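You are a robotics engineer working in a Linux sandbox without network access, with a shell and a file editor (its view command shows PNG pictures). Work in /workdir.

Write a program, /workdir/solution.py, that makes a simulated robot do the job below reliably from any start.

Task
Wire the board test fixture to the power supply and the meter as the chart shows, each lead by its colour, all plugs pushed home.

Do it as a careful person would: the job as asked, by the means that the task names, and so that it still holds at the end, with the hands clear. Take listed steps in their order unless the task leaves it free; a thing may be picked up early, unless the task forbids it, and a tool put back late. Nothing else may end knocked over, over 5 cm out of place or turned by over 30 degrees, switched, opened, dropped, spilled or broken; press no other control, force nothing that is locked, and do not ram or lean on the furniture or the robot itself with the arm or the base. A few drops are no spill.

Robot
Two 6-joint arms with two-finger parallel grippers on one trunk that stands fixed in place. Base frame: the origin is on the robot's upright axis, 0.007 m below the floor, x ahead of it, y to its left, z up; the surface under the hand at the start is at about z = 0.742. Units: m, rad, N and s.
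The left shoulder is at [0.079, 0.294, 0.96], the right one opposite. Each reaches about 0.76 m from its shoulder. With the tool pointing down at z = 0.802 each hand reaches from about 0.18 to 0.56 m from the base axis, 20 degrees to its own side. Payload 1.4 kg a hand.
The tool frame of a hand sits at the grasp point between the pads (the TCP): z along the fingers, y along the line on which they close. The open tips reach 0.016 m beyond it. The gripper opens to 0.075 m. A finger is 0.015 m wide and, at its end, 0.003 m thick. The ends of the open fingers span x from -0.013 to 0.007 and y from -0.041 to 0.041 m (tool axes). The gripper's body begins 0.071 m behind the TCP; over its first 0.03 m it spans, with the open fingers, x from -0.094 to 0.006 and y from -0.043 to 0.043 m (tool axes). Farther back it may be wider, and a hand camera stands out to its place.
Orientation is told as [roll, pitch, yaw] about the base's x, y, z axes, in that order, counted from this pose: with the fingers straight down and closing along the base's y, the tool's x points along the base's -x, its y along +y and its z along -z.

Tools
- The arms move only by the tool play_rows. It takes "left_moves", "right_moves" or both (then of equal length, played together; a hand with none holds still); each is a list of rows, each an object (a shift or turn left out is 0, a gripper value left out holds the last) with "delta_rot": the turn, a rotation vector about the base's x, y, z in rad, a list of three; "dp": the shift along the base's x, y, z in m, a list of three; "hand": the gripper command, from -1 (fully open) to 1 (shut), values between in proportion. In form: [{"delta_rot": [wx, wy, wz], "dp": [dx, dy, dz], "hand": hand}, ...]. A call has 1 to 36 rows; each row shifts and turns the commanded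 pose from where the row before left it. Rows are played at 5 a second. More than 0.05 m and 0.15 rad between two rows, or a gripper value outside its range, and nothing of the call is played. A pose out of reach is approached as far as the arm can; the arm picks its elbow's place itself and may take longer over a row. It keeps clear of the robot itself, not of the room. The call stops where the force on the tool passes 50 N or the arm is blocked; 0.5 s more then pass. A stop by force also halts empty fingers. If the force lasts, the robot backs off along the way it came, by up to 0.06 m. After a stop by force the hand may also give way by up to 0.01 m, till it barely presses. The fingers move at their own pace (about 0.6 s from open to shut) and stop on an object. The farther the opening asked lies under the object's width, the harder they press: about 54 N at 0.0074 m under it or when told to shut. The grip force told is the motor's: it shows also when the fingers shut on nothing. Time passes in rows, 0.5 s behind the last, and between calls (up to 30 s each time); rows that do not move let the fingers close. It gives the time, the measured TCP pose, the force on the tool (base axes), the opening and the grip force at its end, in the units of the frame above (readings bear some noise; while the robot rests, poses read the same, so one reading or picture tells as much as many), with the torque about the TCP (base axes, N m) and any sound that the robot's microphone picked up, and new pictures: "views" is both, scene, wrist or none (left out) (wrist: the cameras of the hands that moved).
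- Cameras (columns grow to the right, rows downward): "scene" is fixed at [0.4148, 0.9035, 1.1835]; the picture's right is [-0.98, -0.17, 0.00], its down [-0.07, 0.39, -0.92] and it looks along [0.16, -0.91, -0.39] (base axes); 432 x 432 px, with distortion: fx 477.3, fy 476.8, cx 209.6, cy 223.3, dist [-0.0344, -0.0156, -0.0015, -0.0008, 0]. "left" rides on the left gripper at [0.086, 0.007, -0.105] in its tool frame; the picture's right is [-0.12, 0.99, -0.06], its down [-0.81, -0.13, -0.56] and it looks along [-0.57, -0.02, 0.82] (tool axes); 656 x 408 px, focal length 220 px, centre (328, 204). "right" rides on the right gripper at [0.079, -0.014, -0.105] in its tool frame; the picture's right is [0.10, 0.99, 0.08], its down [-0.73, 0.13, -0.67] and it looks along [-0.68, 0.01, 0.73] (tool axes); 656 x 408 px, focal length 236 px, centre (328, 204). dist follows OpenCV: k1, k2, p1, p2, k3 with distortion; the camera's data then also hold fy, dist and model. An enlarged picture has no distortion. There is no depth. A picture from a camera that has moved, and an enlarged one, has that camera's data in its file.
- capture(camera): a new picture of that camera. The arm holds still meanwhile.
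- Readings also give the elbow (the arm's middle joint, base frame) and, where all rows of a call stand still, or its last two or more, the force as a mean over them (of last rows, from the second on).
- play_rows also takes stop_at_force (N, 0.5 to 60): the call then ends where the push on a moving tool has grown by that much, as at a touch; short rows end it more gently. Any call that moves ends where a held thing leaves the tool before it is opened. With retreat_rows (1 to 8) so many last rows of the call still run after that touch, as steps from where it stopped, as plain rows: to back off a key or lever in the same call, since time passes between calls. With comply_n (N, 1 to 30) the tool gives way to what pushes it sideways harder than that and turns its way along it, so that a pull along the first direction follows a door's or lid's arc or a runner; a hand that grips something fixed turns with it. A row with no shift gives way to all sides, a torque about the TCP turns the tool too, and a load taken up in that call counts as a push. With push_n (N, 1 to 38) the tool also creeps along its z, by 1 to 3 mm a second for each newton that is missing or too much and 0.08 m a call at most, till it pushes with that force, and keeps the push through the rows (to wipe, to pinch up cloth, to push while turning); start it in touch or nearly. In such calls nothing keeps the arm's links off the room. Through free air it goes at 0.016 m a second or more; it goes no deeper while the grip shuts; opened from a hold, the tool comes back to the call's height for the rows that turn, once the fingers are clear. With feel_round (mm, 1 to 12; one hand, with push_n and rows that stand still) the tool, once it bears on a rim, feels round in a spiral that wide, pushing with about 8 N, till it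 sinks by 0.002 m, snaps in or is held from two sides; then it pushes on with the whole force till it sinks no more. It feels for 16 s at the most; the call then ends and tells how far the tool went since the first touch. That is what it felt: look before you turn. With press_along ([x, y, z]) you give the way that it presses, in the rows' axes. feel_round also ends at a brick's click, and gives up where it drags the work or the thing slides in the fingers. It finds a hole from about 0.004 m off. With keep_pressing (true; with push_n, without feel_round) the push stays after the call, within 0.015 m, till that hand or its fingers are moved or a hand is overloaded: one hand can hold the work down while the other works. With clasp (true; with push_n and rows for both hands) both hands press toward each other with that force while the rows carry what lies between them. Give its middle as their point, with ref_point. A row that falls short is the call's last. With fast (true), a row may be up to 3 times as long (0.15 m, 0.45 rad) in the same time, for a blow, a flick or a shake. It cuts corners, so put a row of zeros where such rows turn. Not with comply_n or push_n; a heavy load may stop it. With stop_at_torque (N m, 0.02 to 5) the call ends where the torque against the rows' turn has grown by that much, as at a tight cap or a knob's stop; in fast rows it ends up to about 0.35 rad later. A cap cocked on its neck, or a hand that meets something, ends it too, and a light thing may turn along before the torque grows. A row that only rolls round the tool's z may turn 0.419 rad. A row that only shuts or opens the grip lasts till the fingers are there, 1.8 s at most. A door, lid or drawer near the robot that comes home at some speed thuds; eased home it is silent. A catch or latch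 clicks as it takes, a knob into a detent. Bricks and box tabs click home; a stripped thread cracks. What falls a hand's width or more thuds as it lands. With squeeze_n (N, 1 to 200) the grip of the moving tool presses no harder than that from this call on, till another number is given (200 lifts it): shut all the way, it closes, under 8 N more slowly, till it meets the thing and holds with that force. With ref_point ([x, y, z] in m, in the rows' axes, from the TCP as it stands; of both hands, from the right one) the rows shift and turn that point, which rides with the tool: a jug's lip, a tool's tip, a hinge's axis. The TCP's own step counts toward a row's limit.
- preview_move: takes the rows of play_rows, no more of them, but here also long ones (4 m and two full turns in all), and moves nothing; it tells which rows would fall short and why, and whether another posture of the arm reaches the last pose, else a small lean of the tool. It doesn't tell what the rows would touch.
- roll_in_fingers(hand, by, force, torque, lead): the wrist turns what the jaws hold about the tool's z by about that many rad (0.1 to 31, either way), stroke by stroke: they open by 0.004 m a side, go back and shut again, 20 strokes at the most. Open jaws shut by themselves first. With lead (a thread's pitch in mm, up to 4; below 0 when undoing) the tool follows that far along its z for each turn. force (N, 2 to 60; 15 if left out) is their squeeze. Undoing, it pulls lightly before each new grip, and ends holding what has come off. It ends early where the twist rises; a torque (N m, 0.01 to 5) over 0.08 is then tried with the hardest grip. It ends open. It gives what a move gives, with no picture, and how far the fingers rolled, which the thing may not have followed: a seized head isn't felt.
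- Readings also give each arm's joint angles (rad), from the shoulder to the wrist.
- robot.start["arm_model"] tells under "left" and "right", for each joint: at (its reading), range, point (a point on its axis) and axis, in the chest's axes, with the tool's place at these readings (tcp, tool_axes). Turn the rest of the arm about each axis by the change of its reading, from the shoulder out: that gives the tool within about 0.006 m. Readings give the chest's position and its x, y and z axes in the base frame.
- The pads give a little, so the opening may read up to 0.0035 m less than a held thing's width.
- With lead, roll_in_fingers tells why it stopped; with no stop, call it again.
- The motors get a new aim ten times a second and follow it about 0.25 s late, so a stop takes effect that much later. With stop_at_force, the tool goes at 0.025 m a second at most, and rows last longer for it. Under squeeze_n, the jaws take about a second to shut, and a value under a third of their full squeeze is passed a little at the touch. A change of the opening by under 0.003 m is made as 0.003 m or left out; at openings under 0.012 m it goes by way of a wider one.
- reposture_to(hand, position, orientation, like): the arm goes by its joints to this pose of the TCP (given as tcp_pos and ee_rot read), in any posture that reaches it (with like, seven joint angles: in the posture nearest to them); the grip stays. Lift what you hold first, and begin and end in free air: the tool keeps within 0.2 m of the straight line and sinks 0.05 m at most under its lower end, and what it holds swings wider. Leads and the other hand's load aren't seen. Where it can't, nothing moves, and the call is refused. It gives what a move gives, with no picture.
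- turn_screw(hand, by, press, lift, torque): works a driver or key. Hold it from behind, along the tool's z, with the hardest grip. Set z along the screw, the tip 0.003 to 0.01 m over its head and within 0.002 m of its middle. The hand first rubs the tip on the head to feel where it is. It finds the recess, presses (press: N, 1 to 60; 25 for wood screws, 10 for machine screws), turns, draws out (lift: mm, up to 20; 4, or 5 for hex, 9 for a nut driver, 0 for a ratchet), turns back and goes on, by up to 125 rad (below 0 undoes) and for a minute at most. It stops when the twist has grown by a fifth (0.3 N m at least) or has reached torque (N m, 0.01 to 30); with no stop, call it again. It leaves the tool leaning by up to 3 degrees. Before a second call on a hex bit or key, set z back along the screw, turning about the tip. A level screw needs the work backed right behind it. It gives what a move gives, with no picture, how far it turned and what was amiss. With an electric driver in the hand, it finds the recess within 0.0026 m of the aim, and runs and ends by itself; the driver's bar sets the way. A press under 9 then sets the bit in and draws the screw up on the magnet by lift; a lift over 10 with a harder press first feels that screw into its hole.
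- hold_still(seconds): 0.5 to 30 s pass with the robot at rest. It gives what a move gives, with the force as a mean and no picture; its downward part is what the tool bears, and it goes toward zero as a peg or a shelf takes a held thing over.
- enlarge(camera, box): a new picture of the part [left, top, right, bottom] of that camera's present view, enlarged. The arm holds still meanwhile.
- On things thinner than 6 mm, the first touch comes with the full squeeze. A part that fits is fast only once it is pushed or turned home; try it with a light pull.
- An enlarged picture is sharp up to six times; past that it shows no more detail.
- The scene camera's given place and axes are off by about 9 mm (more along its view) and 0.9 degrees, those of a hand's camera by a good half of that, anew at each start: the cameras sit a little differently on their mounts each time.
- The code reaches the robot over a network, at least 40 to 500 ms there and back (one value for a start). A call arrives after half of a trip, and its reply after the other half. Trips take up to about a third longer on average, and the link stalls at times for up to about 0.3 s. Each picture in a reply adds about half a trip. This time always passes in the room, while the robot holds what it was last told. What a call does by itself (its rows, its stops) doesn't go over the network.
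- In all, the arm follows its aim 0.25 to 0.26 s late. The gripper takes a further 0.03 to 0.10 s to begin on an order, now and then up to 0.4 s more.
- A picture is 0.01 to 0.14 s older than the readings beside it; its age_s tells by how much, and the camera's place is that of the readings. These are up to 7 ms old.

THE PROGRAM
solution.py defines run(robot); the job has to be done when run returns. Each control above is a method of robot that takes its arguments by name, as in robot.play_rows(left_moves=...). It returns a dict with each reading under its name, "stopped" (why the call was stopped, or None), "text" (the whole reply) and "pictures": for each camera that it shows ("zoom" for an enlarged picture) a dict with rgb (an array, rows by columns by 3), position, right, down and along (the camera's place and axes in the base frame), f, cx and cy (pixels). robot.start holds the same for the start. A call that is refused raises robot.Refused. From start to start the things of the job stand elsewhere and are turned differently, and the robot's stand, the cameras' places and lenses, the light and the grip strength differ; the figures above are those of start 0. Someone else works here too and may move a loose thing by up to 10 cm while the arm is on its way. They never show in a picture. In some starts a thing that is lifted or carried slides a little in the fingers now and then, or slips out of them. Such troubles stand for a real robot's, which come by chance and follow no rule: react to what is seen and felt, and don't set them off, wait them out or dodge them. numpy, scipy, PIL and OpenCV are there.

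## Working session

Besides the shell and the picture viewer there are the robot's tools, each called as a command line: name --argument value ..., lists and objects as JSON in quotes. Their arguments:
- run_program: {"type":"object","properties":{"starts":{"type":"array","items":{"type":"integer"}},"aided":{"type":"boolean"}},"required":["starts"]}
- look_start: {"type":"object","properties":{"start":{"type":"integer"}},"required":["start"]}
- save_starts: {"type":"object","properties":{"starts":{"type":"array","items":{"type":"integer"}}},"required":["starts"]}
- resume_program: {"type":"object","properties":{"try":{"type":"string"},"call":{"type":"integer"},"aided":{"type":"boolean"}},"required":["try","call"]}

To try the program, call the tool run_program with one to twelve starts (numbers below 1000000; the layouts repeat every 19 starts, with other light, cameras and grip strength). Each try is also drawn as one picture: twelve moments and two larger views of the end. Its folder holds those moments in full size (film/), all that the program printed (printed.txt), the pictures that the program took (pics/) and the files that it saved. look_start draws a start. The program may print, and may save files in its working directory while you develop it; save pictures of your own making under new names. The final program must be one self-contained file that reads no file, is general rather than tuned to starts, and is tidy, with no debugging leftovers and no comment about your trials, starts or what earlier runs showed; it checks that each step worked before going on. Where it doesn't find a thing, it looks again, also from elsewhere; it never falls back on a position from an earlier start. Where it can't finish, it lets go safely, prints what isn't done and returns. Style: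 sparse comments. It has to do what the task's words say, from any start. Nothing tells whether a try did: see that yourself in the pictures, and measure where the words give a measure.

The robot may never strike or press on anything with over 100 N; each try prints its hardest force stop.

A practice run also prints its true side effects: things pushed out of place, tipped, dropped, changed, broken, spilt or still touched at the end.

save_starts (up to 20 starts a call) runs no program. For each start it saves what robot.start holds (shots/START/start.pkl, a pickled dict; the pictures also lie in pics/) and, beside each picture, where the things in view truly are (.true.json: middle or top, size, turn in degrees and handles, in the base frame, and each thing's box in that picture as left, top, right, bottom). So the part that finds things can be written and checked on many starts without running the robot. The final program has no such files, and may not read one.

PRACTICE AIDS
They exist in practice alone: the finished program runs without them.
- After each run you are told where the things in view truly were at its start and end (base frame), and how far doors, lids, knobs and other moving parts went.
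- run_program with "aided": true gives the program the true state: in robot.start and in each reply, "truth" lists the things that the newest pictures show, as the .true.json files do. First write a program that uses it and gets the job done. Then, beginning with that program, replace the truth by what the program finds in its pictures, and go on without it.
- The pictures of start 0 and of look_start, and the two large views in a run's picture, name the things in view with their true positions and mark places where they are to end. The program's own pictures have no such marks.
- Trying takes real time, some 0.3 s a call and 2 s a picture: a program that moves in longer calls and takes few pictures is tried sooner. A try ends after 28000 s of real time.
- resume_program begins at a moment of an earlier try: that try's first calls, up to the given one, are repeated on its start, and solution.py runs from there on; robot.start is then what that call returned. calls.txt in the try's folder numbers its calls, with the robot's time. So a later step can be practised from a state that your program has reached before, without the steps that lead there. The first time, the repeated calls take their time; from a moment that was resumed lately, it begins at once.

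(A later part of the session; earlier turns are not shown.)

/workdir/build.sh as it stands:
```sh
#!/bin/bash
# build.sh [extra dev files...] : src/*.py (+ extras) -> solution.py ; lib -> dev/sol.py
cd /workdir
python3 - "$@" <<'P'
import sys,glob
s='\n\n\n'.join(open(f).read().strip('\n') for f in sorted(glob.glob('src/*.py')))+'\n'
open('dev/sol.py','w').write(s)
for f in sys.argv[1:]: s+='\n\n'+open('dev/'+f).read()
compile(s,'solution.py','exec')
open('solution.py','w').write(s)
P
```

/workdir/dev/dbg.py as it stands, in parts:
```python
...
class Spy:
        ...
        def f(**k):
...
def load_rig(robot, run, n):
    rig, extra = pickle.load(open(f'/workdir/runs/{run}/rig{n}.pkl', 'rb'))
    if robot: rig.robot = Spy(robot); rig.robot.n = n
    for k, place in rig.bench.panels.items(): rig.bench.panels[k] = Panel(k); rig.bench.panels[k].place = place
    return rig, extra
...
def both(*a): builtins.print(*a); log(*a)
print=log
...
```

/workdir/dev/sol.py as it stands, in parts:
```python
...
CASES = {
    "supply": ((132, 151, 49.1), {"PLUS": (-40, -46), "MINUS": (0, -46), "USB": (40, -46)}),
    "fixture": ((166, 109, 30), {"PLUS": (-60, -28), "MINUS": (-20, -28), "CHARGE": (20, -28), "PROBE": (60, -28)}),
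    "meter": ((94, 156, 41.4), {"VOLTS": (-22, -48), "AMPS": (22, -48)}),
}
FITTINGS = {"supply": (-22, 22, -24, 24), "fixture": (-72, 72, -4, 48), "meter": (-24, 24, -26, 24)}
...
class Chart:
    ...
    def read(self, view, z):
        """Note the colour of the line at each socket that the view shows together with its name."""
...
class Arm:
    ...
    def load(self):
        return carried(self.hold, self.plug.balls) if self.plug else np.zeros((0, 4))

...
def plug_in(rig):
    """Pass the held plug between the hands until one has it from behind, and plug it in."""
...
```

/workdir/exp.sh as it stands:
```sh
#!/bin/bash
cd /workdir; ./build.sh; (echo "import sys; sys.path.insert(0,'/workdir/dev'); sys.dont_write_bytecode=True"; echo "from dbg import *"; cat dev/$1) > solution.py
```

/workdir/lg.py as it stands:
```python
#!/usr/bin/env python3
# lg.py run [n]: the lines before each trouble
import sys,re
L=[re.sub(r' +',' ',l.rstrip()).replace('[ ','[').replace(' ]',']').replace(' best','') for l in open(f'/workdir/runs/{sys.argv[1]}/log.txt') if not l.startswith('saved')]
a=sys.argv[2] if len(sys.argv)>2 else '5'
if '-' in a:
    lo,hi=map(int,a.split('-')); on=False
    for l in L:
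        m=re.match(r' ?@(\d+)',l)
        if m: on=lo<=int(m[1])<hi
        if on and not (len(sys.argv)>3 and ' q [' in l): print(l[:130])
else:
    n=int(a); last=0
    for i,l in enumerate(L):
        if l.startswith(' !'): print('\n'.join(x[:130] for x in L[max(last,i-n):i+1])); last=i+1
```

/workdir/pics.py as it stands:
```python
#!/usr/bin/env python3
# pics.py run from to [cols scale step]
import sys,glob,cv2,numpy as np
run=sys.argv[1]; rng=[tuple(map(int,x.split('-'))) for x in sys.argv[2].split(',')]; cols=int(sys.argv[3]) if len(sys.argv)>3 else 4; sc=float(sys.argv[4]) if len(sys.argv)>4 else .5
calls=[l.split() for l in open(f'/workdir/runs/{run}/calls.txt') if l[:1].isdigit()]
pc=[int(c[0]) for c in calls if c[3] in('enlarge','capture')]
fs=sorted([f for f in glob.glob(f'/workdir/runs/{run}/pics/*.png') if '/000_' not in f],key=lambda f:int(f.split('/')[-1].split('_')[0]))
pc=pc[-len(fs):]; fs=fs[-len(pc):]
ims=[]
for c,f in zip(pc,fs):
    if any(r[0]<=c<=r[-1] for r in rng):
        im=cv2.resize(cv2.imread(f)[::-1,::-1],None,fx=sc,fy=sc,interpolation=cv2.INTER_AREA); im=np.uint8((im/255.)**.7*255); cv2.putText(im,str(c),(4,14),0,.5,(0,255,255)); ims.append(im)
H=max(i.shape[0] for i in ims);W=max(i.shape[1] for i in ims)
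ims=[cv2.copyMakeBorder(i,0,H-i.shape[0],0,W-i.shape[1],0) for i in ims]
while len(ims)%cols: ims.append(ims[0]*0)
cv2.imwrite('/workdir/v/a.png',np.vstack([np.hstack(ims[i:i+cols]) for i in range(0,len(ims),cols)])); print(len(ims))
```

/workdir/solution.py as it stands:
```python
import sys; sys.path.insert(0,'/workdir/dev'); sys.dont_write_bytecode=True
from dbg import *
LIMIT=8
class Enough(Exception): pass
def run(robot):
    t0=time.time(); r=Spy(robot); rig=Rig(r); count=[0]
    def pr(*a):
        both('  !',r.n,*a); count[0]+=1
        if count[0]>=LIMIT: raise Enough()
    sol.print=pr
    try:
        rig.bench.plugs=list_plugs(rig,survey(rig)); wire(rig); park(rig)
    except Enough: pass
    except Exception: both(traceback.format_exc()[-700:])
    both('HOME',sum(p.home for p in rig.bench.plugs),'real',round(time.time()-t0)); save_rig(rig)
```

View /workdir/v/a.png

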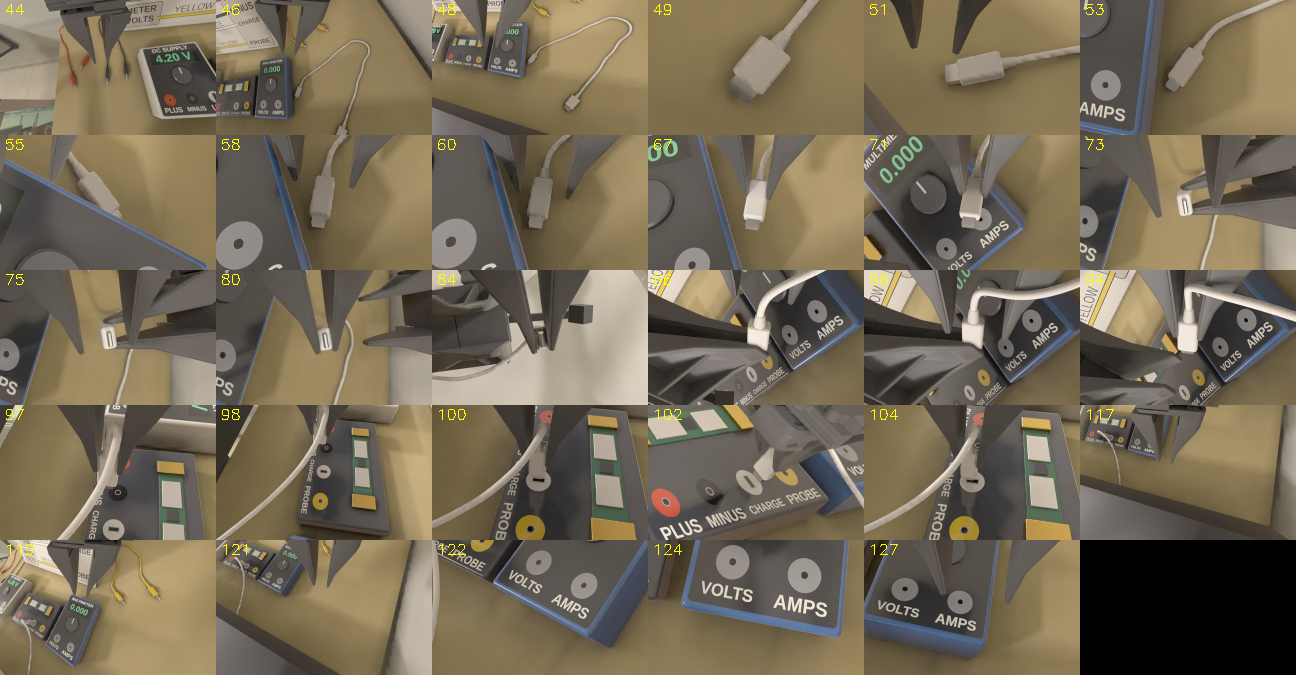

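```bash
cd /workdir; ./pics.py 036_start47 170-420 8 .25; ./lg.py 036_start47 126-385 x | cut -c1-110; ls runs/036_start47/film; head -c 600 runs/036_start47/calls.txt
```

```text
80
@126 t293 w>sUSB
 grip 14.5
 @143 right front a-74 r180 p[-1.8 0.2 13.2] w 0.0143 cover 10.0
 take 7.5
 @157 left rear a8 r-90 p[3.6 0.2 30.4] w 0.0075 cover 13.9
 socket [0.5 1.5] left 3.5
 socket [2.6 1.3] right 3.0
 socket [0.3 1.3] left 3.5
 hover [0.1 0.5 -1.1] [-0.0013 0. -0.0012]
 7 [0.2 0.7 3.2] [1.9 -0.8 6.]
 12 [-0. 0.9 5.5] [-0.8 -0.8 9.5]
 17 [0. 1.9 8.2] [-1.9 -0.4 13.5]
 21 [-0.7 1.2 9.8] [0.7 -1.6 20.4]
 # 179 ['heard: snap']
 25 [-0.6 2.2 15.] [-0.6 -0.7 21.9]
@182 t406 b>sMINUS
 grip 9.5
 @195 left rear a93 r0 p[20. -0.1 10.] w 0.0095 cover 13.7
 take 10.0
 @208 right front a-132 r-90 p[-1.1 0.3 9.9] w 0.0095 cover 9.4
 take 9.5
 @223 left rear a7 r90 p[2.9 -0.1 30.6] w 0.0095 cover 14.1
 socket [-0.2 1.3] left 4.3
 socket [1.2 1.9] right 3.4
 socket [-0.1 1.4] left 3.8
 hover [-0.6 -0. -2.4] [-0.0006 -0.0005 0.]
 7 [0.5 -0. 7.1] [2.7 -0.3 5.5]
 12 [1.5 -0.3 11.1] [-0.5 -1.8 8.4]
 17 [0.8 -0.5 13.1] [0.4 -1.3 15.]
 21 [0.7 -0.5 15.2] [3.1 -1.3 20.9]
 # 246 ['heard: snap']
 25 [2.3 -2.2 21.3] [2.6 -1. 23.]
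@249 t539 b>fMINUS
 grip 9.5
 @267 left front a-77 r-180 p[-1.2 0.1 13.5] w 0.0095 cover 9.0
 take 9.5
 @281 right rear a15 r90 p[5.3 0.1 30.4] w 0.0095 cover 13.7
 socket [1.5 0.3] right 3.4
 socket [1.5 0.9] left 3.6
 socket [1.3 -0.5] left 3.0
 socket [1.6 2.2] left 3.3
 socket [1.2 0.4] right 3.2
 hover [-0. 0.2 -1.8] [-0.0005 -0. 0.0016]
 7 [0. -1.1 5.3] [-1.3 -1.1 5.2]
 12 [-0.3 -1.5 9.7] [-0.9 0.7 9.6]
 17 [0.6 -2.8 11.8] [-2.8 -2.3 15.9]
 21 [-0.1 -2.9 13.2] [-1.7 -0.8 21.1]
 # 310 ['heard: snap']
 25 [-2.2 -5.1 19.4] [1.9 1.8 22.8]
@313 t666 y>mVOLTS
 grip 9.5
 @329 right rear a103 r0 p[21.3 -0.2 8.2] w 0.0095 cover 14.2
 take 9.5
 @342 left front a-135 r90 p[-1.5 0.1 9.3] w 0.0095 cover 10.1
 take 9.5
 @358 right rear a15 r180 p[5.2 0.2 30.9] w 0.0095 cover 14.2
 socket [0.7 1.1] right 4.9
 socket [-1. -1.5] left 4.6
 socket [0.5 1.] right 5.2
 hover [0.1 0.6 -3.4] [0.0002 0.0009 -0.0004]
 7 [-0.3 -0.6 6.8] [4. 0.8 7.2]
 12 [-1. 0.1 8.9] [1.2 0.3 11.4]
 17 [-1.2 0.8 10.7] [-0.2 0.3 15.3]
 # 382 ['heard: snap']
 21 [-1.7 1.5 15.9] [1.1 0.9 19.2]
00_0s.png
01_59s.png
02_132s.png
03_224s.png
04_350s.png
05_539s.png
06_836s.png
07_1037s.png
08_1284s.png
09_1584s.png
10_1952s.png
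11_2399s.png
1 1.8 s play_rows
2 2.0 s capture
3 6.2 s play_rows
4 6.5 s capture
5 9.4 s play_rows
6 9.6 s capture
7 11.9 s play_rows
8 12.1 s capture
9 17.6 s play_rows
10 17.8 s enlarge
11 23.3 s play_rows
12 23.5 s capture
13 26.9 s play_rows
14 27.1 s capture
15 34.3 s play_rows
16 34.6 s capture
17 37.4 s play_rows
18 37.6 s capture
19 44.3 s play_rows
20 44.5 s capture
21 51.3 s play_rows
22 51.6 s capture
23 54.2 s play_rows
24 54.4 s capture
25 59.4 s play_rows
26 59.6 s capture
27 62.2 s play_rows
28 67.0 s play_rows
29 67.2 s capture
30 74.8 s play_rows
31 75.1 s capture
32 81.6 s play_rows
33 81
```

View /workdir/v/a.png

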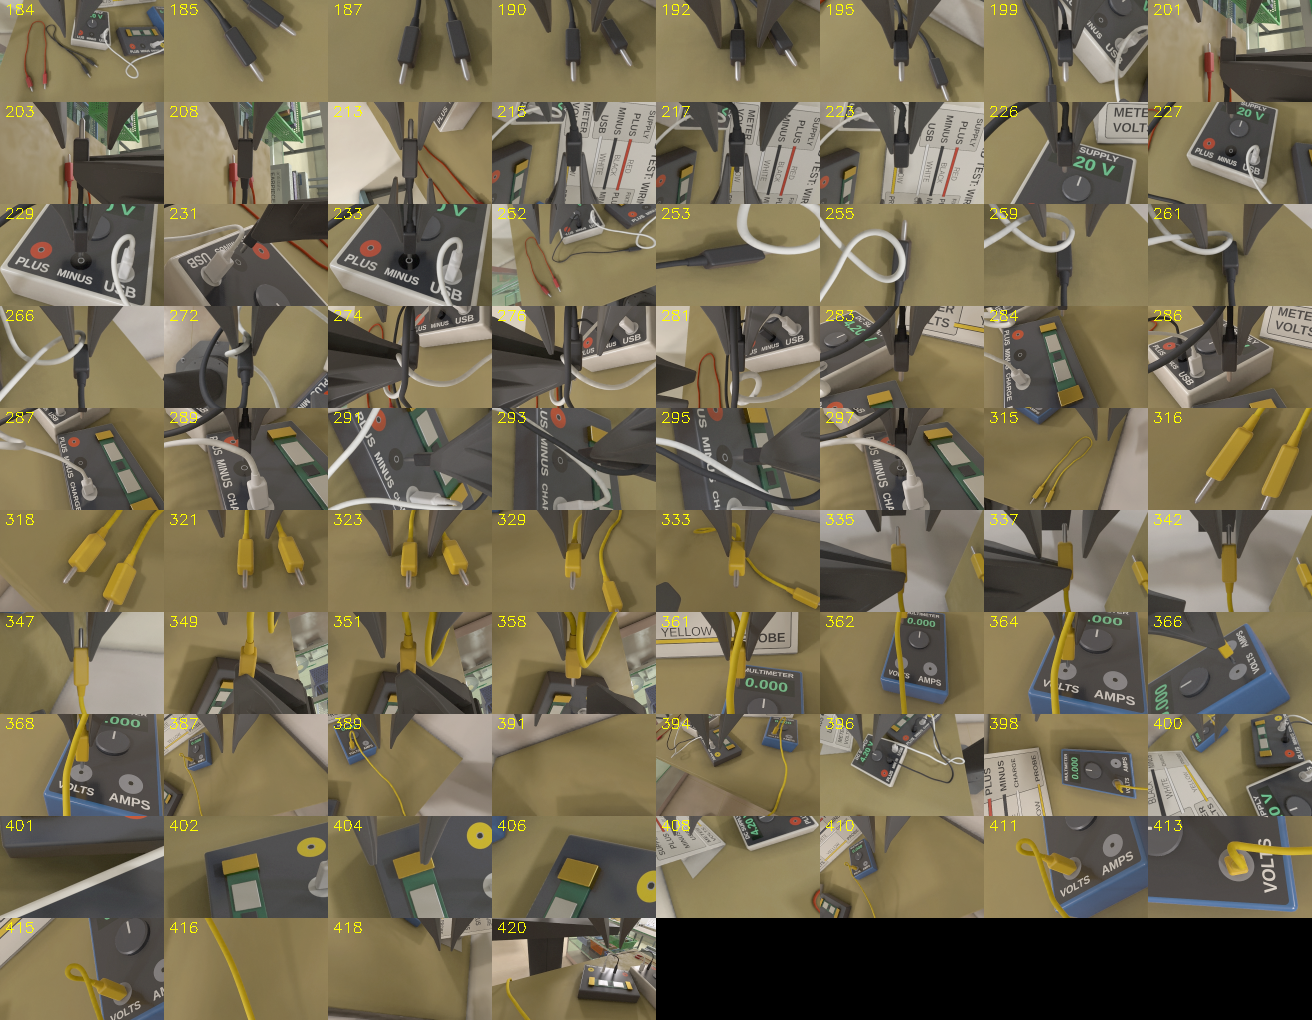

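```bash
cd /workdir; ./pics.py 036_start43 253-486 9 .22; ./lg.py 036_start43 253-486 x | cut -c1-110; cd dev; python3 - <<'E'
from dbg import *
for run in ('036_start43',):
    ns=sorted(int(f.split('rig')[-1][:-4]) for f in glob.glob(f'/workdir/runs/{run}/rig*.pkl'))
    last=None
    for n in ns:
        b=load_rig(None,run,n)[0].bench; s=str([p.place.round(3) for p in b.panels.values()])
        if s!=last: print(n,s)
        last=s
print(CASES, FITTINGS)
E
```

```text
63
@253 t622 y>mVOLTS
 grip 9.5
 @266 right rear a85 r-1 p[19.8 0.6 13.3] w 0.0095 cover 13.5
 take 9.5
 @280 left front a132 r-90 p[1.1 0.2 8.8] w 0.0095 cover 9.8
 take 9.9
 @295 right rear a6 r-91 p[1.4 0.6 30.4] w 0.0095 cover 13.8
 socket [1.7 0.] right 5.7
 socket [0.3 0.9] left 3.7
 socket [1.1 0.1] right 4.9
 hover [0.2 -0.4 -2.1] [0.0022 -0.0003 0.0014]
 7 [0.9 -0.2 4.7] [-1. -1.1 2.9]
 12 [0.9 0. 8.6] [-1.4 -0.1 7.2]
 17 [1.3 0.3 10.6] [0. 0.7 14.1]
 21 [1.4 0.2 11.9] [-0.6 -0.3 16.9]
 25 [1.6 0.7 12.9] [-1.1 -1.4 23.3]
 30 [3.6 3.8 16.1] [-0.4 0. 28.4]
 # 325 ["right hand out of reach, approached as far as the arm can: row 2 (row 2: the arm would meet the robot
 after [-0.4 -0.7 11.3]
@329 t764 y>mVOLTS
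 socket [1.2 0.9] right 4.3
 socket [-0. -0.2] right 3.5
 socket [-0.9 -0.9] right 4.6
 grip 10.7
 hover [0. -0. 13.6] [0. 0. 0.]
 7 [0.2 0.6 14.1] [1.2 -0.1 8.5]
 12 [1. 0.2 14.5] [0.4 -0.3 12.3]
 17 [1.5 0.3 14.9] [-1.2 -1. 18.3]
 21 [1.1 1.2 15.3] [-1.4 -1.7 20.4]
 25 [2.3 3.5 16.6] [0.7 0.3 26.2]
 30 [3.3 5.6 19.2] [0.4 -1.3 29.2]
 # 354 ["right hand out of reach, approached as far as the arm can: row 2 (row 2: the arm would meet the robot
 after [-1.1 -0.1 14.7]
@358 t814 y>mVOLTS
 socket [3.7 2.3] right 3.0
 socket [-2.5 1.6] right 2.1
 socket [2.3 -2.4] right 2.9
 grip 9.5
 hover [-0. -0. 12.9] [0. 0. 0.]
 7 [0.1 0.6 14.1] [-0.6 -1. 6.1]
 12 [0.3 0.8 14.6] [0.8 0.2 11.8]
 17 [-0.1 1.3 14.8] [0.1 -0.7 17.5]
 21 [-0.5 1.9 15.2] [0.3 -0.7 21.5]
 25 [0.6 3.4 16.6] [-0.5 0.2 24.4]
 30 [2.6 6. 20.] [0.7 0.2 26.9]
 35 [2.6 6.7 20.8] [-0.2 0.3 31.3]
 # 381 ['heard: snap']
 39 [2.5 7.1 23.] [-1.2 0.2 34.5]
 # 382 ['stopped in row 6 (right hand): the force on the tool passed its limit at 50 N (the readings are from 
 ! 382 yellow lead to meter VOLTS: the right arm was stopped
@382 t860 y>mVOLTS
 socket [4.1 1.1] right 3.3
 socket [-3. 1.1] right 1.9
 socket [2.7 -3.] right 3.9
 grip 9.5
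 hover [-0. -0. 11.9] [0. 0. 0.]
 7 [0.2 0.5 12.8] [-1.2 0.3 6.4]
 12 [-0.4 1. 12.8] [-0.6 -0.7 10.5]
 17 [0.1 1.2 13.6] [0. 0.3 18.]
 21 [-0.7 2. 14.1] [0. -0.6 20.7]
 25 [1.3 4.3 15.7] [-0.4 -0.4 24.2]
 30 [1.9 6. 18.2] [-0.5 1. 29.3]
 35 [2.1 7. 20.2] [1.1 1. 33.]
 39 [1.8 7.4 20.6] [-0.4 -0.5 33.7]
 after [0.6 1.1 13.1]
@412 t918 y>fPROBE
 grip 9.5
 @431 right rear a-72 r180 p[-22.4 -0.2 19.3] w 0.0095 cover 13.1
 take 9.4
 @446 left front a-127 r-90 p[-1.4 0.1 10.8] w 0.0094 cover 9.0
 take 9.7
 @461 right rear a8 r180 p[2.7 0.3 30.5] w 0.0095 cover 13.9
 socket [0.5 0.1] right 4.2
 socket [-1.5 -1.1] left 3.2
 socket [0.4 -0.3] right 4.4
 hover [-0.5 0.3 -2.3] [0.0017 -0. 0.0002]
 7 [-0.4 0.7 3.7] [0.6 -0.8 4.3]
 12 [-0.9 0.2 8.2] [0.6 0.2 7.1]
 17 [-1.4 0.3 9.7] [0.1 0.6 13.4]
 21 [-1.5 0.4 11.] [-0.5 2.6 18.3]
 # 483 ['heard: snap']
 25 [-4. -0.6 17.] [0.9 1.4 21.8]
46 [array([ 0.351,  0.184, -1.662]), array([ 0.318,  0.005, -1.617]), array([ 0.332, -0.147, -1.646])]
692 [array([ 0.351,  0.184, -1.662]), array([ 0.318,  0.005, -1.617]), array([ 0.269, -0.187, -1.134])]
{'supply': ((132, 151, 49.1), {'PLUS': (-40, -46), 'MINUS': (0, -46), 'USB': (40, -46)}), 'fixture': ((166, 109, 30), {'PLUS': (-60, -28), 'MINUS': (-20, -28), 'CHARGE': (20, -28), 'PROBE': (60, -28)}), 'meter': ((94, 156, 41.4), {'VOLTS': (-22, -48), 'AMPS': (22, -48)})} {'supply': (-22, 22, -24, 24), 'fixture': (-72, 72, -4, 48), 'meter': (-24, 24, -26, 24)}
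```

View /workdir/v/a.png

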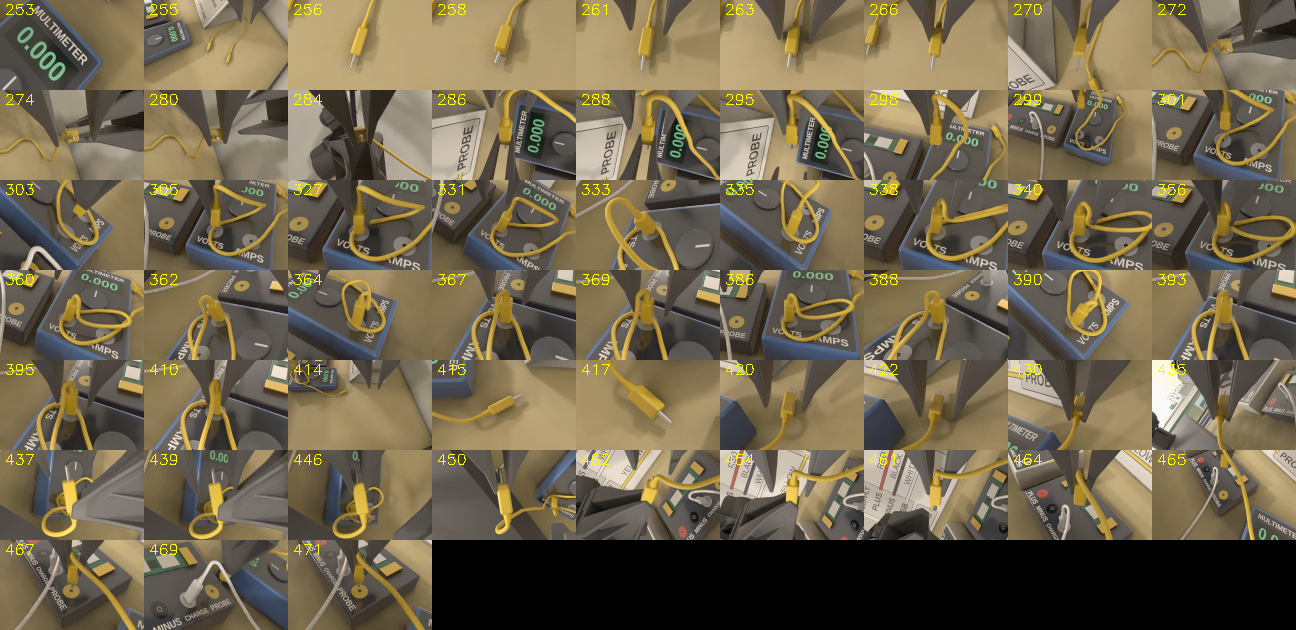

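```bash
cd /workdir; cat dev/e12.py; cat > dev/e13.py <<'E'
class Watch(Spy):
    def __getattr__(s, name):
        f=Spy.__getattr__(s,name)
        def g(**k):
            r=f(**k)
            if name=='play_rows':
                st=[f.name for f in traceback.extract_stack()][-6:-3]
                if 'push' in st or 'press' in st or 'settle' in st: return r
                T=s.r.capture(camera='scene')['truth']
                both(s.n,'>'.join(st[1:]),*[f"{t['name'].split()[-1]} {np.round(t['centre'],3)}"+(f" {np.round(t['size'],2)}" if 'lead' in t['name'] else '') for t in T if s.colour in t['name']])
            return r
        return g
def run(robot):
    run,n,c=('036_start43',67,'white') if robot.start['t']<400 else ('036_start47',329,'yellow')
    rig,_=load_rig(robot,run,n); rig.robot=Watch(robot); rig.robot.n=n; rig.robot.colour=c
    plug_in(rig)
E
./exp.sh e13.py
```

```text
def run(robot):
    run='028_start41' if robot.start['t']<100 and abs(robot.start['right_joint angles'][0]-.135)<.02 else '025_start23'
    rig=rig_before(run,0); rig.robot=Spy(robot); b=rig.bench
    for x in rig.arms: x.update(robot.start); x.aim=x.read
    rig.reply=robot.start
    def R(q): return .02+.264*np.sin(q[...,1])+.25227*np.sin(q[...,1]+q[...,2]-.2403)
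    for a in rig.arms[::-1]:
        rig.travel(rig.other(a),rig.other(a).joints(pose(attitude(0,0),rig.other(a).shoulder+[.22,0,0])))
        for q0 in (-.15,.2,.55,.9):
            for r in (.42,.46,.49,.52):
                p=min(b.placed(),key=lambda p:length(p.place[:2]-a.shoulder[:2]-rz(a.sign*q0)[:2,0]*.42))
                if not rig.face(a,apply(p.frame(b),ring(.05,.008)),(.19,.32),lambda d,q:d[:,2]-10*abs(q[:,0]-q0)-80*abs(R(q)-r),.9): continue
                v=rig.look(a); seen=b.sight(v,.03)
                if not seen: continue
                P=b.points_of(seen,{k:b.frame(k) for k in seen}); uv=np.vstack([m[1] for m in seen.values()])
                T,_=resect(v,P,uv,v.T,.02,.05); d=gap(a.true_tool(v.q),T@inverse(a.true_mount()))
                both(a.side[0],len(P),v.q.round(2),round(R(v.q),3),np.int32(np.round(d*1e3)))
```

resume_program --try "036_start43" --call 67 --aided true

```text
start 43: the program crashed; ended at 169 s after 2 calls; force stops 0; side effects: tr white lead b is still touched; picture: runs/037_start43/film.png
truly, at the start (base frame, m): red test lead middle [0.537, 0.452, 0.73]; red plug middle [0.444, 0.412, 0.733], turned 50.0 degrees; red plug middle [0.393, 0.448, 0.733], turned 103.0 degrees; black test lead middle [0.523, 0.316, 0.73]; black plug middle [0.394, 0.293, 0.733], turned 81.0 degrees; black plug middle [0.392, 0.347, 0.733], turned 80.0 degrees; white test lead middle [0.352, -0.337, 0.73]; white plug middle [0.217, -0.291, 0.732], turned 54.0 degrees; white plug middle [0.31, -0.208, 0.732], turned 58.0 degrees; yellow test lead middle [0.59, -0.233, 0.73]; yellow plug middle [0.494, -0.32, 0.733], turned 129.0 degrees; yellow plug middle [0.455, -0.239, 0.733], turned 137.0 degrees; bench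 power supply middle [0.351, 0.189, 0.755], turned -95.0 degrees; bench meter middle [0.335, -0.142, 0.751], turned -94.0 degrees; board test fixture middle [0.321, 0.009, 0.746], turned -92.0 degrees; wiring chart middle [0.603, 0.047, 0.869], turned -98.0 degrees
truly, at the end (base frame, m): red test lead middle [0.537, 0.452, 0.73]; red plug middle [0.444, 0.412, 0.733], turned 50.0 degrees; red plug middle [0.393, 0.448, 0.733], turned 103.0 degrees; black test lead middle [0.523, 0.316, 0.73]; black plug middle [0.394, 0.293, 0.733], turned 81.0 degrees; black plug middle [0.392, 0.347, 0.733], turned 80.0 degrees; white test lead middle [0.344, -0.308, 0.746]; white plug middle [0.21, -0.289, 0.732], turned 58.0 degrees; white plug middle [0.298, -0.188, 0.827], turned 37.0 degrees; yellow test lead middle [0.59, -0.233, 0.73]; yellow plug middle [0.494, -0.32, 0.733], turned 129.0 degrees; yellow plug middle [0.455, -0.239, 0.733], turned 137.0 degrees; bench meter middle [0.335, -0.142, 0.751], turned -94.0 degrees; bench power supply middle [0.351, 0.189, 0.755], turned -95.0 degrees; board test fixture middle [0.321, 0.009, 0.746], turned -92.0 degrees; wiring chart middle [0.603, 0.047, 0.869], turned -98.0 degrees
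Traceback (most recent call last):
  File "solution.py", line 18, in run
    plug_in(rig)
    ~~~~~~~^^^^^
  File "/workdir/dev/sol.py", line 2424, in plug_in
    hand_over(rig, arm)
    ~~~~~~~~~^^^^^^^^^^
  File "/workdir/dev/sol.py", line 2100, in hand_over
    rig.travel(giver, offer)
    ~~~~~~~~~~^^^^^^^^^^^^^^
  File "/workdir/dev/sol.py", line 1307, in travel
    return self.play(arm, self.steps(arm, way, 0.7 if arm.plug else 1.0), grip)
           ~~~~~~~~~^^^^^^^^^^^^^^^^^^^^^^^^^^^^^^^^^^^^^^^^^^^^^^^^^^^^^^^^^^^
  File "/workdir/dev/sol.py", line 1207, in play
    self.reply = self.call("play_rows", **{arm.side + "_moves": rows})
                 ~~~~~~~~~^^^^^^^^^^^^^^^^^^^^^^^^^^^^^^^^^^^^^^^^^^^^
  File "/workdir/dev/sol.py", line 1191, in call
    return getattr(self.robot, control)(**arguments)
           ~~~~~~~~~~~~~~~~~~~~~~~~~~~~^^^^^^^^^^^^^
  File "solution.py", line 12, in g
    both(s.n,'>'.join(st[1:]),*[f"{t['name'].split()[-1]} {np.round(t['centre'],3)}"+(f" {np.round(t['size'],2)}" if 'lead' in t['name'] else '') for t in T if s.colour in t['name']])
                                                                                                   ~^^^^^^^^
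KeyError: 'size'
```

```bash
cd /workdir; python3 - <<'E'
import json,glob
f=sorted(glob.glob('shots/5/*/*scene*.true.json')+glob.glob('shots/5/*scene*.true.json'))[0]
d=json.load(open(f)); d=d if isinstance(d,list) else list(d.values())[0]
print([t for t in d if 'lead' in t['name']][:1],[t for t in d if 'plug' in t['name']][:1])
E
python3 - <<'E'
s=open('/workdir/dev/e13.py').read()
s=s.replace('''+(f" {np.round(t['size'],2)}" if 'lead' in t['name'] else '')''','')
s=s.replace("T=s.r.capture(camera='scene')['truth']","T=s.r.capture(camera='scene')['truth']; z=s.r.enlarge(camera='scene',box=[180,110,400,330])['pictures']['zoom']['rgb']; cv2.imwrite(f'z{s.n}.png',z[...,::-1])")
open('/workdir/dev/e13.py','w').write(s)
E
./exp.sh e13.py
```

```text
Traceback (most recent call last):
  File "<stdin>", line 4, in <module>
TypeError: 'float' object is not iterable
```

resume_program --try "036_start43" --call 67 --aided true

```text
start 43: the program ran to its end; ended at 261 s after 93 calls; force stops 0; side effects: none; picture: runs/038_start43/film.png
truly, at the start (base frame, m): red test lead middle [0.537, 0.452, 0.73]; red plug middle [0.444, 0.412, 0.733], turned 50.0 degrees; red plug middle [0.393, 0.448, 0.733], turned 103.0 degrees; black test lead middle [0.523, 0.316, 0.73]; black plug middle [0.394, 0.293, 0.733], turned 81.0 degrees; black plug middle [0.392, 0.347, 0.733], turned 80.0 degrees; white test lead middle [0.352, -0.337, 0.73]; white plug middle [0.217, -0.291, 0.732], turned 54.0 degrees; white plug middle [0.31, -0.208, 0.732], turned 58.0 degrees; yellow test lead middle [0.59, -0.233, 0.73]; yellow plug middle [0.494, -0.32, 0.733], turned 129.0 degrees; yellow plug middle [0.455, -0.239, 0.733], turned 137.0 degrees;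 bench power supply middle [0.351, 0.189, 0.755], turned -95.0 degrees; bench meter middle [0.335, -0.142, 0.751], turned -94.0 degrees; board test fixture middle [0.321, 0.009, 0.746], turned -92.0 degrees; wiring chart middle [0.603, 0.047, 0.869], turned -98.0 degrees
truly, at the end (base frame, m): red test lead middle [0.537, 0.452, 0.73]; red plug middle [0.444, 0.412, 0.733], turned 50.0 degrees; red plug middle [0.393, 0.448, 0.733], turned 103.0 degrees; black test lead middle [0.523, 0.316, 0.73]; black plug middle [0.394, 0.293, 0.733], turned 81.0 degrees; black plug middle [0.392, 0.347, 0.733], turned 80.0 degrees; white test lead middle [0.281, -0.152, 0.763]; white plug middle [0.291, -0.01, 0.773], turned 177.0 degrees; yellow test lead middle [0.59, -0.233, 0.73]; yellow plug middle [0.494, -0.32, 0.733], turned 129.0 degrees; yellow plug middle [0.455, -0.239, 0.733], turned 137.0 degrees; board test fixture middle [0.321, 0.009, 0.746], turned -92.0 degrees; bench meter middle [0.335, -0.142, 0.751], turned -94.0 degrees; bench power supply middle [0.351, 0.189, 0.755], turned -95.0 degrees; wiring chart middle [0.603, 0.047, 0.869], turned -98.0 degrees
68 hand_over>travel lead [ 0.344 -0.308  0.746] plug [ 0.21  -0.289  0.732] plug [ 0.298 -0.188  0.828]
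69 hand_over>glide lead [ 0.345 -0.307  0.746] plug [ 0.21  -0.289  0.732] plug [ 0.299 -0.188  0.827]
70 hand_over>travel lead [ 0.345 -0.307  0.746] plug [ 0.21  -0.289  0.732] plug [ 0.299 -0.188  0.827]
72 hand_over>glide lead [ 0.345 -0.307  0.746] plug [ 0.21  -0.289  0.732] plug [ 0.299 -0.188  0.827]
74 hand_over>glide lead [ 0.345 -0.307  0.746] plug [ 0.21  -0.289  0.732] plug [ 0.299 -0.188  0.827]
76 hand_over>grip lead [ 0.345 -0.307  0.746] plug [ 0.21  -0.289  0.732] plug [ 0.299 -0.188  0.827]
77 hand_over>grip lead [ 0.345 -0.307  0.746] plug [ 0.21  -0.289  0.732] plug [ 0.299 -0.188  0.827]
78 hand_over>glide lead [ 0.345 -0.307  0.746] plug [ 0.21  -0.289  0.732] plug [ 0.299 -0.188  0.827]
80 hand_over>travel lead [ 0.337 -0.31   0.766] plug [ 0.203 -0.287  0.734] plug [ 0.295 -0.189  0.838]
81 hand_over>glide lead [ 0.336 -0.31   0.767] plug [ 0.201 -0.287  0.734] plug [ 0.297 -0.189  0.84 ]
82 hand_over>travel lead [ 0.336 -0.307  0.763] plug [ 0.201 -0.286  0.732] plug [ 0.297 -0.189  0.84 ]
84 hand_over>glide lead [ 0.302 -0.303  0.764] plug [ 0.167 -0.277  0.732] plug [ 0.297 -0.189  0.84 ]
86 hand_over>glide lead [ 0.26  -0.291  0.77 ] plug [ 0.114 -0.265  0.735] plug [ 0.297 -0.189  0.84 ]
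90 hand_over>grip lead [ 0.259 -0.29   0.774] plug [ 0.11  -0.263  0.735] plug [ 0.297 -0.189  0.84 ]
91 hand_over>grip lead [ 0.259 -0.291  0.774] plug [ 0.11  -0.263  0.735] plug [ 0.297 -0.189  0.84 ]
92 hand_over>glide lead [ 0.259 -0.291  0.774] plug [ 0.11  -0.263  0.735] plug [ 0.297 -0.189  0.84 ]
94 make_way>travel lead [ 0.259 -0.291  0.774] plug [ 0.11  -0.263  0.735] plug [ 0.297 -0.189  0.84 ]
95 line_up>travel lead [ 0.274 -0.147  0.8  ] plug [ 0.119 -0.245  0.732] plug [ 0.289 -0.016  0.864]
98 line_up>glide lead [ 0.28  -0.151  0.769] plug [ 0.12  -0.244  0.732] plug [ 0.292 -0.009  0.788]
100 face>travel lead [ 0.28  -0.151  0.769] plug [ 0.12  -0.244  0.732] plug [ 0.292 -0.009  0.788]
102 poise>glide lead [ 0.28  -0.153  0.766] plug [ 0.12  -0.244  0.732] plug [ 0.291 -0.011  0.78 ]
113 drive_home>grip lead [ 0.281 -0.152  0.763] plug [ 0.12  -0.244  0.732] plug [ 0.291 -0.01   0.773]
114 withdraw>glide lead [ 0.281 -0.152  0.763] plug [ 0.12  -0.244  0.732] plug [ 0.291 -0.01   0.773]
```

```bash
cd /workdir; cat src/38_shape.py src/40_arm.py; sed -n 1,77p src/10_geom.py | grep -A1 '^def '
```

```text
# ---------------------------------------------------------------- shapes

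# A finger's sections in the tool's frame: z, x of its slanting back, thickness. Its straight edge is at x = 6 mm.
FINGER = np.array([(-49, -94, 22), (-42, -75, 19), (-28, -50, 13), (-10, -31, 7), (16, -5, 3)]) * MM
TIPS = np.array([4.6, 0, 16]) * MM
IDLE = 16 * MM
PALM = np.array([(x, y, -74, 16) for x in (-84, -58, -32, -6) for y in (-33, -11, 11, 33)]
                + [(-44, 0, z, 32) for z in (-105, -135, -170)] + [(-82, 0, -96, 20)]) * MM


def finger_balls(pitch):
    """Balls that fill a finger whose pad lies at y = 0, no closer together than the pitch."""
    balls, z = [], 14.4 * MM
    while z > -64 * MM:
        back, thickness = (np.interp(z, FINGER[:, 0], FINGER[:, i]) for i in (1, 2))
        r = thickness / 2
        step = max(1.2 * r, pitch)
        first, last = back + 1.3 * r, 6 * MM - r
        balls += [(x, r, z, r) for x in np.linspace(first, last, int((last - first) / step) + 2)]
        z -= step
    return np.array(balls)


FINGER_BALLS = {False: finger_balls(16 * MM), True: finger_balls(3 * MM)}


def carried(T, balls):
    centres = apply(T, balls[:, :3])
    return np.concatenate([centres, np.broadcast_to(balls[:, 3:], centres.shape[:-1] + (1,))], axis=-1)


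def strung(a, b, shares, radius):
    """Balls along the lines from a to b."""
    centres = a[..., None, :] + (b - a)[..., None, :] * np.reshape(shares, (-1, 1))
    return np.concatenate([centres, np.full(centres.shape[:-1] + (1,), radius)], axis=-1)


def apart(a, b):
    """The least gap between two sets of balls; either may come as a stack of sets."""
    a, b = np.float32(a), np.float32(b)
    p, q = a[..., :3], np.swapaxes(b[..., :3], -1, -2)
    squares = (p * p).sum(axis=-1, keepdims=True) + (q * q).sum(axis=-2, keepdims=True) - 2 * p @ q
    return (np.sqrt(np.maximum(squares, 0)) - 1.15 * (a[..., 3:] + b[..., None, :, 3])).min(axis=(-1, -2), initial=1)


def screened(eye, points, balls):
    """Which of the points the balls hide from the eye."""
    rays, centres = points - eye, balls[:, :3] - eye
    along = unit(rays) @ centres.T
    inside = length(centres) ** 2 - along ** 2 < (balls[:, 3] * 1.1 + 0.5 * MM) ** 2
    return (inside & (along > 0.02) & (along < length(rays)[..., None])).any(axis=-1)


class Space:
    """What the arms must keep off: a level floor and named blocks."""

    def __init__(self, floor):
        self.floor, self.blocks = floor, {}
        self.put("yoke", pose(), (-0.1, -0.44, 0.795), (0.156, 0.44, 0.848))
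        self.put("trunk", pose(), (-0.1, -0.1, 0.0), (0.08, 0.1, 1.8))
        for y in (-0.3, 0.3):
            self.put(("shoulder", y), pose(p=(0.06, y, 0)), (-0.04, -0.04, 0.8), (0.045, 0.04, 0.99))

    def put(self, name, T, low, high):
        self.blocks[name] = inverse(T @ pose(p=np.add(low, high) / 2)), np.subtract(high, low) / 2

    def distance(self, points, floor=True):
        flat = np.float32(points).reshape(-1, 3).T
        least = flat[2] - np.float32(self.floor * floor)
        for T, half in self.blocks.values():
            d = abs(np.float32(T[:3, :3]) @ flat + np.float32(T[:3, 3:])) - np.float32(half)[:, None]
            least = np.minimum(least, np.sqrt((np.maximum(d, 0) ** 2).sum(axis=0)) + np.minimum(d.max(axis=0), 0))
        return least.reshape(np.shape(points)[:-1])

    def clearance(self, balls):
        return (self.distance(balls[..., :3]) - 1.15 * balls[..., 3]).min(axis=-1)

    def hides(self, eye, points):
        """Which of the points the blocks hide from the eye."""
        hidden = np.zeros(np.shape(points)[:-1], bool)
        for T, half in self.blocks.values():
            start = apply(T, eye)
            way = apply(T, points) - start + 1e-9
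            a, b = (-half - start) / way, (half - start) / way
            enter, leave = np.minimum(a, b).max(axis=-1), np.maximum(a, b).min(axis=-1)
            hidden |= (enter < leave) & (enter > 0) & (leave < 1)
        return hidden


BODY = Space(0.0)
# ---------------------------------------------------------------- arms

UPPER_ARM, FOREARM, WRIST, ELBOW_BEND = 0.264, 0.25227, 0.074, 0.2403
WRIST_TO_TCP = np.array([0.044, 0.0, 0.1663])
STIFFNESS = np.array([80, 80, 80, 10, 10, 10])
# What may be wrong with the readings: joint zeros, sag under gravity, camera mount, shoulder mount.
ERROR_MEAN = np.r_[0, 0, 5, 25, 0, 0, 0.8, 0, 12, 14, [0] * 6, 10, 0, 0, 0, -15, 0] * 1e-3
ERROR_SPREAD = np.r_[15, 15, 15, 35, 35, 35, 1, 2, 4, 4, 4, 4, 4, 6, 6, 6, 12, 12, 10, 15, 15, 8] * 1e-3


class Arm:
    """One arm's kinematics: as its motors tell it, and as calibrated by its camera."""

    def __init__(self, side, start):
        self.side = side
        self.sign = 1 if side == "right" else -1
        model = start["arm_model"][side]
        self.limits = np.delete(model["range"], 2, axis=0)
        self.limits[0, 1] = 1.17  # farther in, the upper arm meets the trunk
        self.shoulder = np.r_[model["point"][0][:2], round(start["chest position"][2], 3)]
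        self.errors = ERROR_MEAN.copy()
        self.update(start)
        self.aim, self.rest = self.read, self.q
        self.plug = self.hold = self.end = self.tips = None
        self.lens = View(start["pictures"][side])
        self.mount = inverse(self.read) @ self.lens.read

    def update(self, reply):
        R = Rotation.from_euler("xyz", reply[self.side + "_ee_rot"]).as_matrix() @ DOWN
        self.read = pose(R, reply[self.side + "_tcp_pos"])
        self.q = self.joints(self.read)
        self.opening = reply[self.side + "_gripper_width"]
        self.force = np.array(reply.get(self.side + "_mean force", reply[self.side + "_wrist_force"]))

    def chain(self, q):
        """Shoulder, elbow, wrist joint and wrist centre, and the tool's pose, for any array of postures."""
        q = np.moveaxis(np.asarray(q, float), -1, 0)
        pitches = np.stack([q[1], q[1] + q[2] - ELBOW_BEND, q[1] + q[2] + q[3]], axis=-1)
        out = turns(2, self.sign * q[0])
        links = np.sin(pitches)[..., None] * out[..., None, :, 0] + np.cos(pitches)[..., None] * UP
        links = np.concatenate([0.02 * out[..., None, :, 0], links * [[UPPER_ARM], [FOREARM], [WRIST]]], axis=-2)
        points = self.shoulder + np.cumsum(links, axis=-2)
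        T = np.zeros(q.shape[1:] + (4, 4))
        T[..., :3, :3] = (out @ turns(1, pitches[..., 2]) @ turns(0, self.sign * (q[4] - np.pi / 2))
                          @ turns(2, self.sign * q[5]))
        T[..., :3, 3] = points[..., 3, :] + T[..., :3, :3] @ WRIST_TO_TCP
        T[..., 3, 3] = 1
        return points, T

    def joints(self, T):
        """The posture for any array of poses as read; NaN where out of reach."""
        w = T[..., :3, 3] - T[..., :3, :3] @ WRIST_TO_TCP - self.shoulder
        swing = np.arctan2(w[..., 1], w[..., 0])
        M = turns(2, -swing) @ T[..., :3, :3]
        pitch = np.arctan2(M[..., 0, 2], M[..., 2, 2]) % (2 * np.pi)
        r = np.hypot(w[..., 0], w[..., 1]) - 0.02 - WRIST * np.sin(pitch)
        z = w[..., 2] - WRIST * np.cos(pitch)
        k = (r * r + z * z - UPPER_ARM ** 2 - FOREARM ** 2) / (2 * UPPER_ARM * FOREARM)
        bend = np.arccos(np.where(abs(k) < 1, k, np.nan))
        lift = np.arctan2(r, z) - np.arctan2(FOREARM * np.sin(bend), UPPER_ARM + FOREARM * k)
        return np.stack([self.sign * swing, lift, bend + ELBOW_BEND, pitch - lift - bend - ELBOW_BEND,
                         np.pi / 2 - self.sign * np.arcsin(np.clip(M[..., 1, 2], -1, 1)),
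                         self.sign * np.arctan2(M[..., 1, 0], M[..., 1, 1])], axis=-1)

    def ease(self, q):
        """How far postures are from a joint's limit or a stretched elbow, in rad."""
        room = np.minimum(q - self.limits[:, 0], self.limits[:, 1] - q).min(axis=-1)
        return np.nan_to_num(np.minimum(room, q[..., 2] - ELBOW_BEND - 0.3), nan=-1)

    @staticmethod
    def loads(q):
        """The torques of the arm's weight on its second to fifth joint."""
        pitch, side = q[..., 1] + q[..., 2] + q[..., 3], q[..., 4] - np.pi / 2
        wrist = (0.94 + 0.62 * np.cos(side)) * np.sin(pitch)
        elbow = wrist + 5.4 * np.sin(q[..., 1] + q[..., 2] - ELBOW_BEND)
        return np.stack([elbow + 8.8 * np.sin(q[..., 1]), elbow, wrist, 0.62 * np.sin(side) * np.cos(pitch)], axis=-1)

    def trembling(self, path, sizes=1.0):
        """A path that swings to and fro by so many times the span within which the joints stick."""
        shoulder, elbow = abs(self.loads(path[-1])[:2])
        span = np.array([5.5, 5 + max(shoulder, 7), -5 - 1.3 * max(elbow, 4), 8, -5.5, 8]) * 1e-3
        return path + np.outer(sizes * (-1) ** np.arange(len(path), 0, -1), span)

    def true_tool(self, q, errors=None):
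        e = self.errors if errors is None else errors
        sag = e[6:10] * self.loads(np.asarray(q))
        q = q + e[:6]
        q[..., 1:5] += sag
        middle = np.array([0.3, 0.0, 0.8])
        return nudged(pose(p=middle), e[16:22]) @ pose(p=-middle) @ self.chain(q)[1]

    def true_mount(self, errors=None):
        return nudged(self.mount, (self.errors if errors is None else errors)[10:16])

    def true_camera(self, q, errors=None):
        return self.true_tool(q, errors) @ self.true_mount(errors)

    def find_tips(self, views):
        """Note the pixel between the fingertips, which stay dark in all of the camera's pictures."""
        mount, size, reach = self.true_mount(), np.array([56, 24]), 12
        expected = self.lens.project(TIPS, mount)
        corner, model = np.int32(expected) - [28, 8], np.ones(8 * size[::-1], np.float32)
        finger = np.array([(x, y + IDLE / 2, z) for z, back, thick in FINGER[-2:] for x in (back, TIPS[0]) for y in (0, thick)])
        for side in (-1, 1):
            outline = (self.lens.project(finger * [1, side, 1], mount) - corner + 0.5) * 8
            cv2.fillConvexPoly(model, cv2.convexHull(np.int32(outline)), 0)
        image = np.float32(np.log(np.percentile([view.grey for view in views], 75, axis=0) + 40))
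        (x0, y0), (x1, y1) = corner - reach, corner + size + reach
        score, at = summit(cv2.matchTemplate(image[y0:y1, x0:x1], cv2.resize(model, size, interpolation=cv2.INTER_AREA),
                                             cv2.TM_CCOEFF_NORMED))
        self.tips = expected + at - reach if score > 0.8 else None

    def solve(self, T):
        """The postures that truly put the tool at these poses."""
        read = T
        for _ in range(4):
            read = read @ np.linalg.inv(self.true_tool(np.nan_to_num(self.joints(read)))) @ T
        q = self.joints(read)
        miss = abs(self.true_tool(np.nan_to_num(q)) - T).max(axis=(-1, -2))
        return np.where(miss[..., None] < 0.002, q, np.nan)

    @property
    def tool(self):
        return self.true_tool(self.q)

    @property
    def load(self):
        return carried(self.hold, self.plug.balls) if self.plug else np.zeros((0, 4))

    def hand(self, opening, fine=False):
        """Balls that fill the hand, in the tool's frame: camera, stalk, palm and fingers."""
        camera = apply(self.mount, [0, 0, -0.02])
        finger = FINGER_BALLS[fine] + [0, opening / 2, 0, 0]
        stalk = strung(camera, np.array([-0.044, 0, camera[2]]), (0.2, 0.35, 0.5, 0.65), 6 * MM)
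        return np.vstack([np.r_[camera, 19 * MM], stalk, PALM, finger, finger * [1, -1, 1, 1]])

    def links(self, q):
        """Balls that fill the upper arm, the forearm and the wrist."""
        shoulder, elbow, wrist, centre = np.moveaxis(self.chain(q)[0], -2, 0)
        motor = centre + np.cross(rz(self.sign * q[..., 0])[..., 1], unit(wrist - centre))
        return np.concatenate([strung(shoulder, elbow, (0.45, 0.63, 0.81, 1.0), 0.045),
                               strung(elbow, wrist, (0.2, 0.4, 0.6, 0.8, 1.0), 0.042),
                               strung(centre, motor, (0.045, 0.07), 0.037)], axis=-2)

    def leeway(self, q):
        """How far the robot's controller, which goes by the motors, takes the hand to be from the body."""
        hand = self.hand(0.025)
        balls = carried(self.chain(q)[1], np.vstack([hand, strung(hand[0, :3], PALM[13, :3], (0.3, 0.6), 9 * MM)]))
        return (BODY.distance(balls[..., :3]) - np.maximum(balls[..., 3] * 0.75 + 15 * MM, balls[..., 3] + 8 * MM)).min(axis=-1)

    def winding(self, q, point):
        """How far the joints' aims must lead a posture for a point of the tool to press down with one newton."""
        heights = apply(self.chain(q + np.eye(7, 6) * 1e-4)[1], point)[:, 2]
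        return (heights[6] - heights[:6]) / 1e-4 / STIFFNESS

    def balls(self, q=None, opening=None, fine=False):
        q = self.q if q is None else q
        hand = self.hand(self.opening if opening is None else opening, fine)
        return np.concatenate([carried(self.true_tool(q), hand), self.links(q)], axis=-2)
def length(v):
    return np.linalg.norm(v, axis=-1)
--
def unit(v):
    return np.asarray(v, float) / (length(v)[..., None] + 1e-12)
--
def turn(v):
    return cv2.Rodrigues(np.array(v, float))[0]
--
def turns(axis, angles):
    """Rotation matrices about one base axis."""
--
def rx(angles):
    return turns(0, angles)
--
def ry(angles):
    return turns(1, angles)
--
def rz(angles):
    return turns(2, angles)
--
def attitude(yaw, tilt, lean=0.0):
    """The tool's axes, counted from straight down; a tilt above zero lowers the camera."""
--
def wrap(a):
    return (a + np.pi) % (2 * np.pi) - np.pi
--
def heading(v):
    return np.arctan2(v[..., 1], v[..., 0])
--
def pose(R=np.eye(3), p=(0, 0, 0)):
    T = np.zeros(np.broadcast_shapes(np.shape(R)[:-2], np.shape(p)[:-1]) + (4, 4))
--
def inverse(T):
    R = np.swapaxes(T[..., :3, :3], -1, -2)
--
def apply(T, points):
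    points = np.asarray(points, float)
--
def shifted(T, d):
    return pose(T[..., :3, :3], T[..., :3, 3] + d)
--
def nudged(T, d):
    """T shifted by d[:3] and turned by d[3:] about its own origin, in the outer axes."""
--
def gap(A, B):
    """The nudge that takes A to B."""
```

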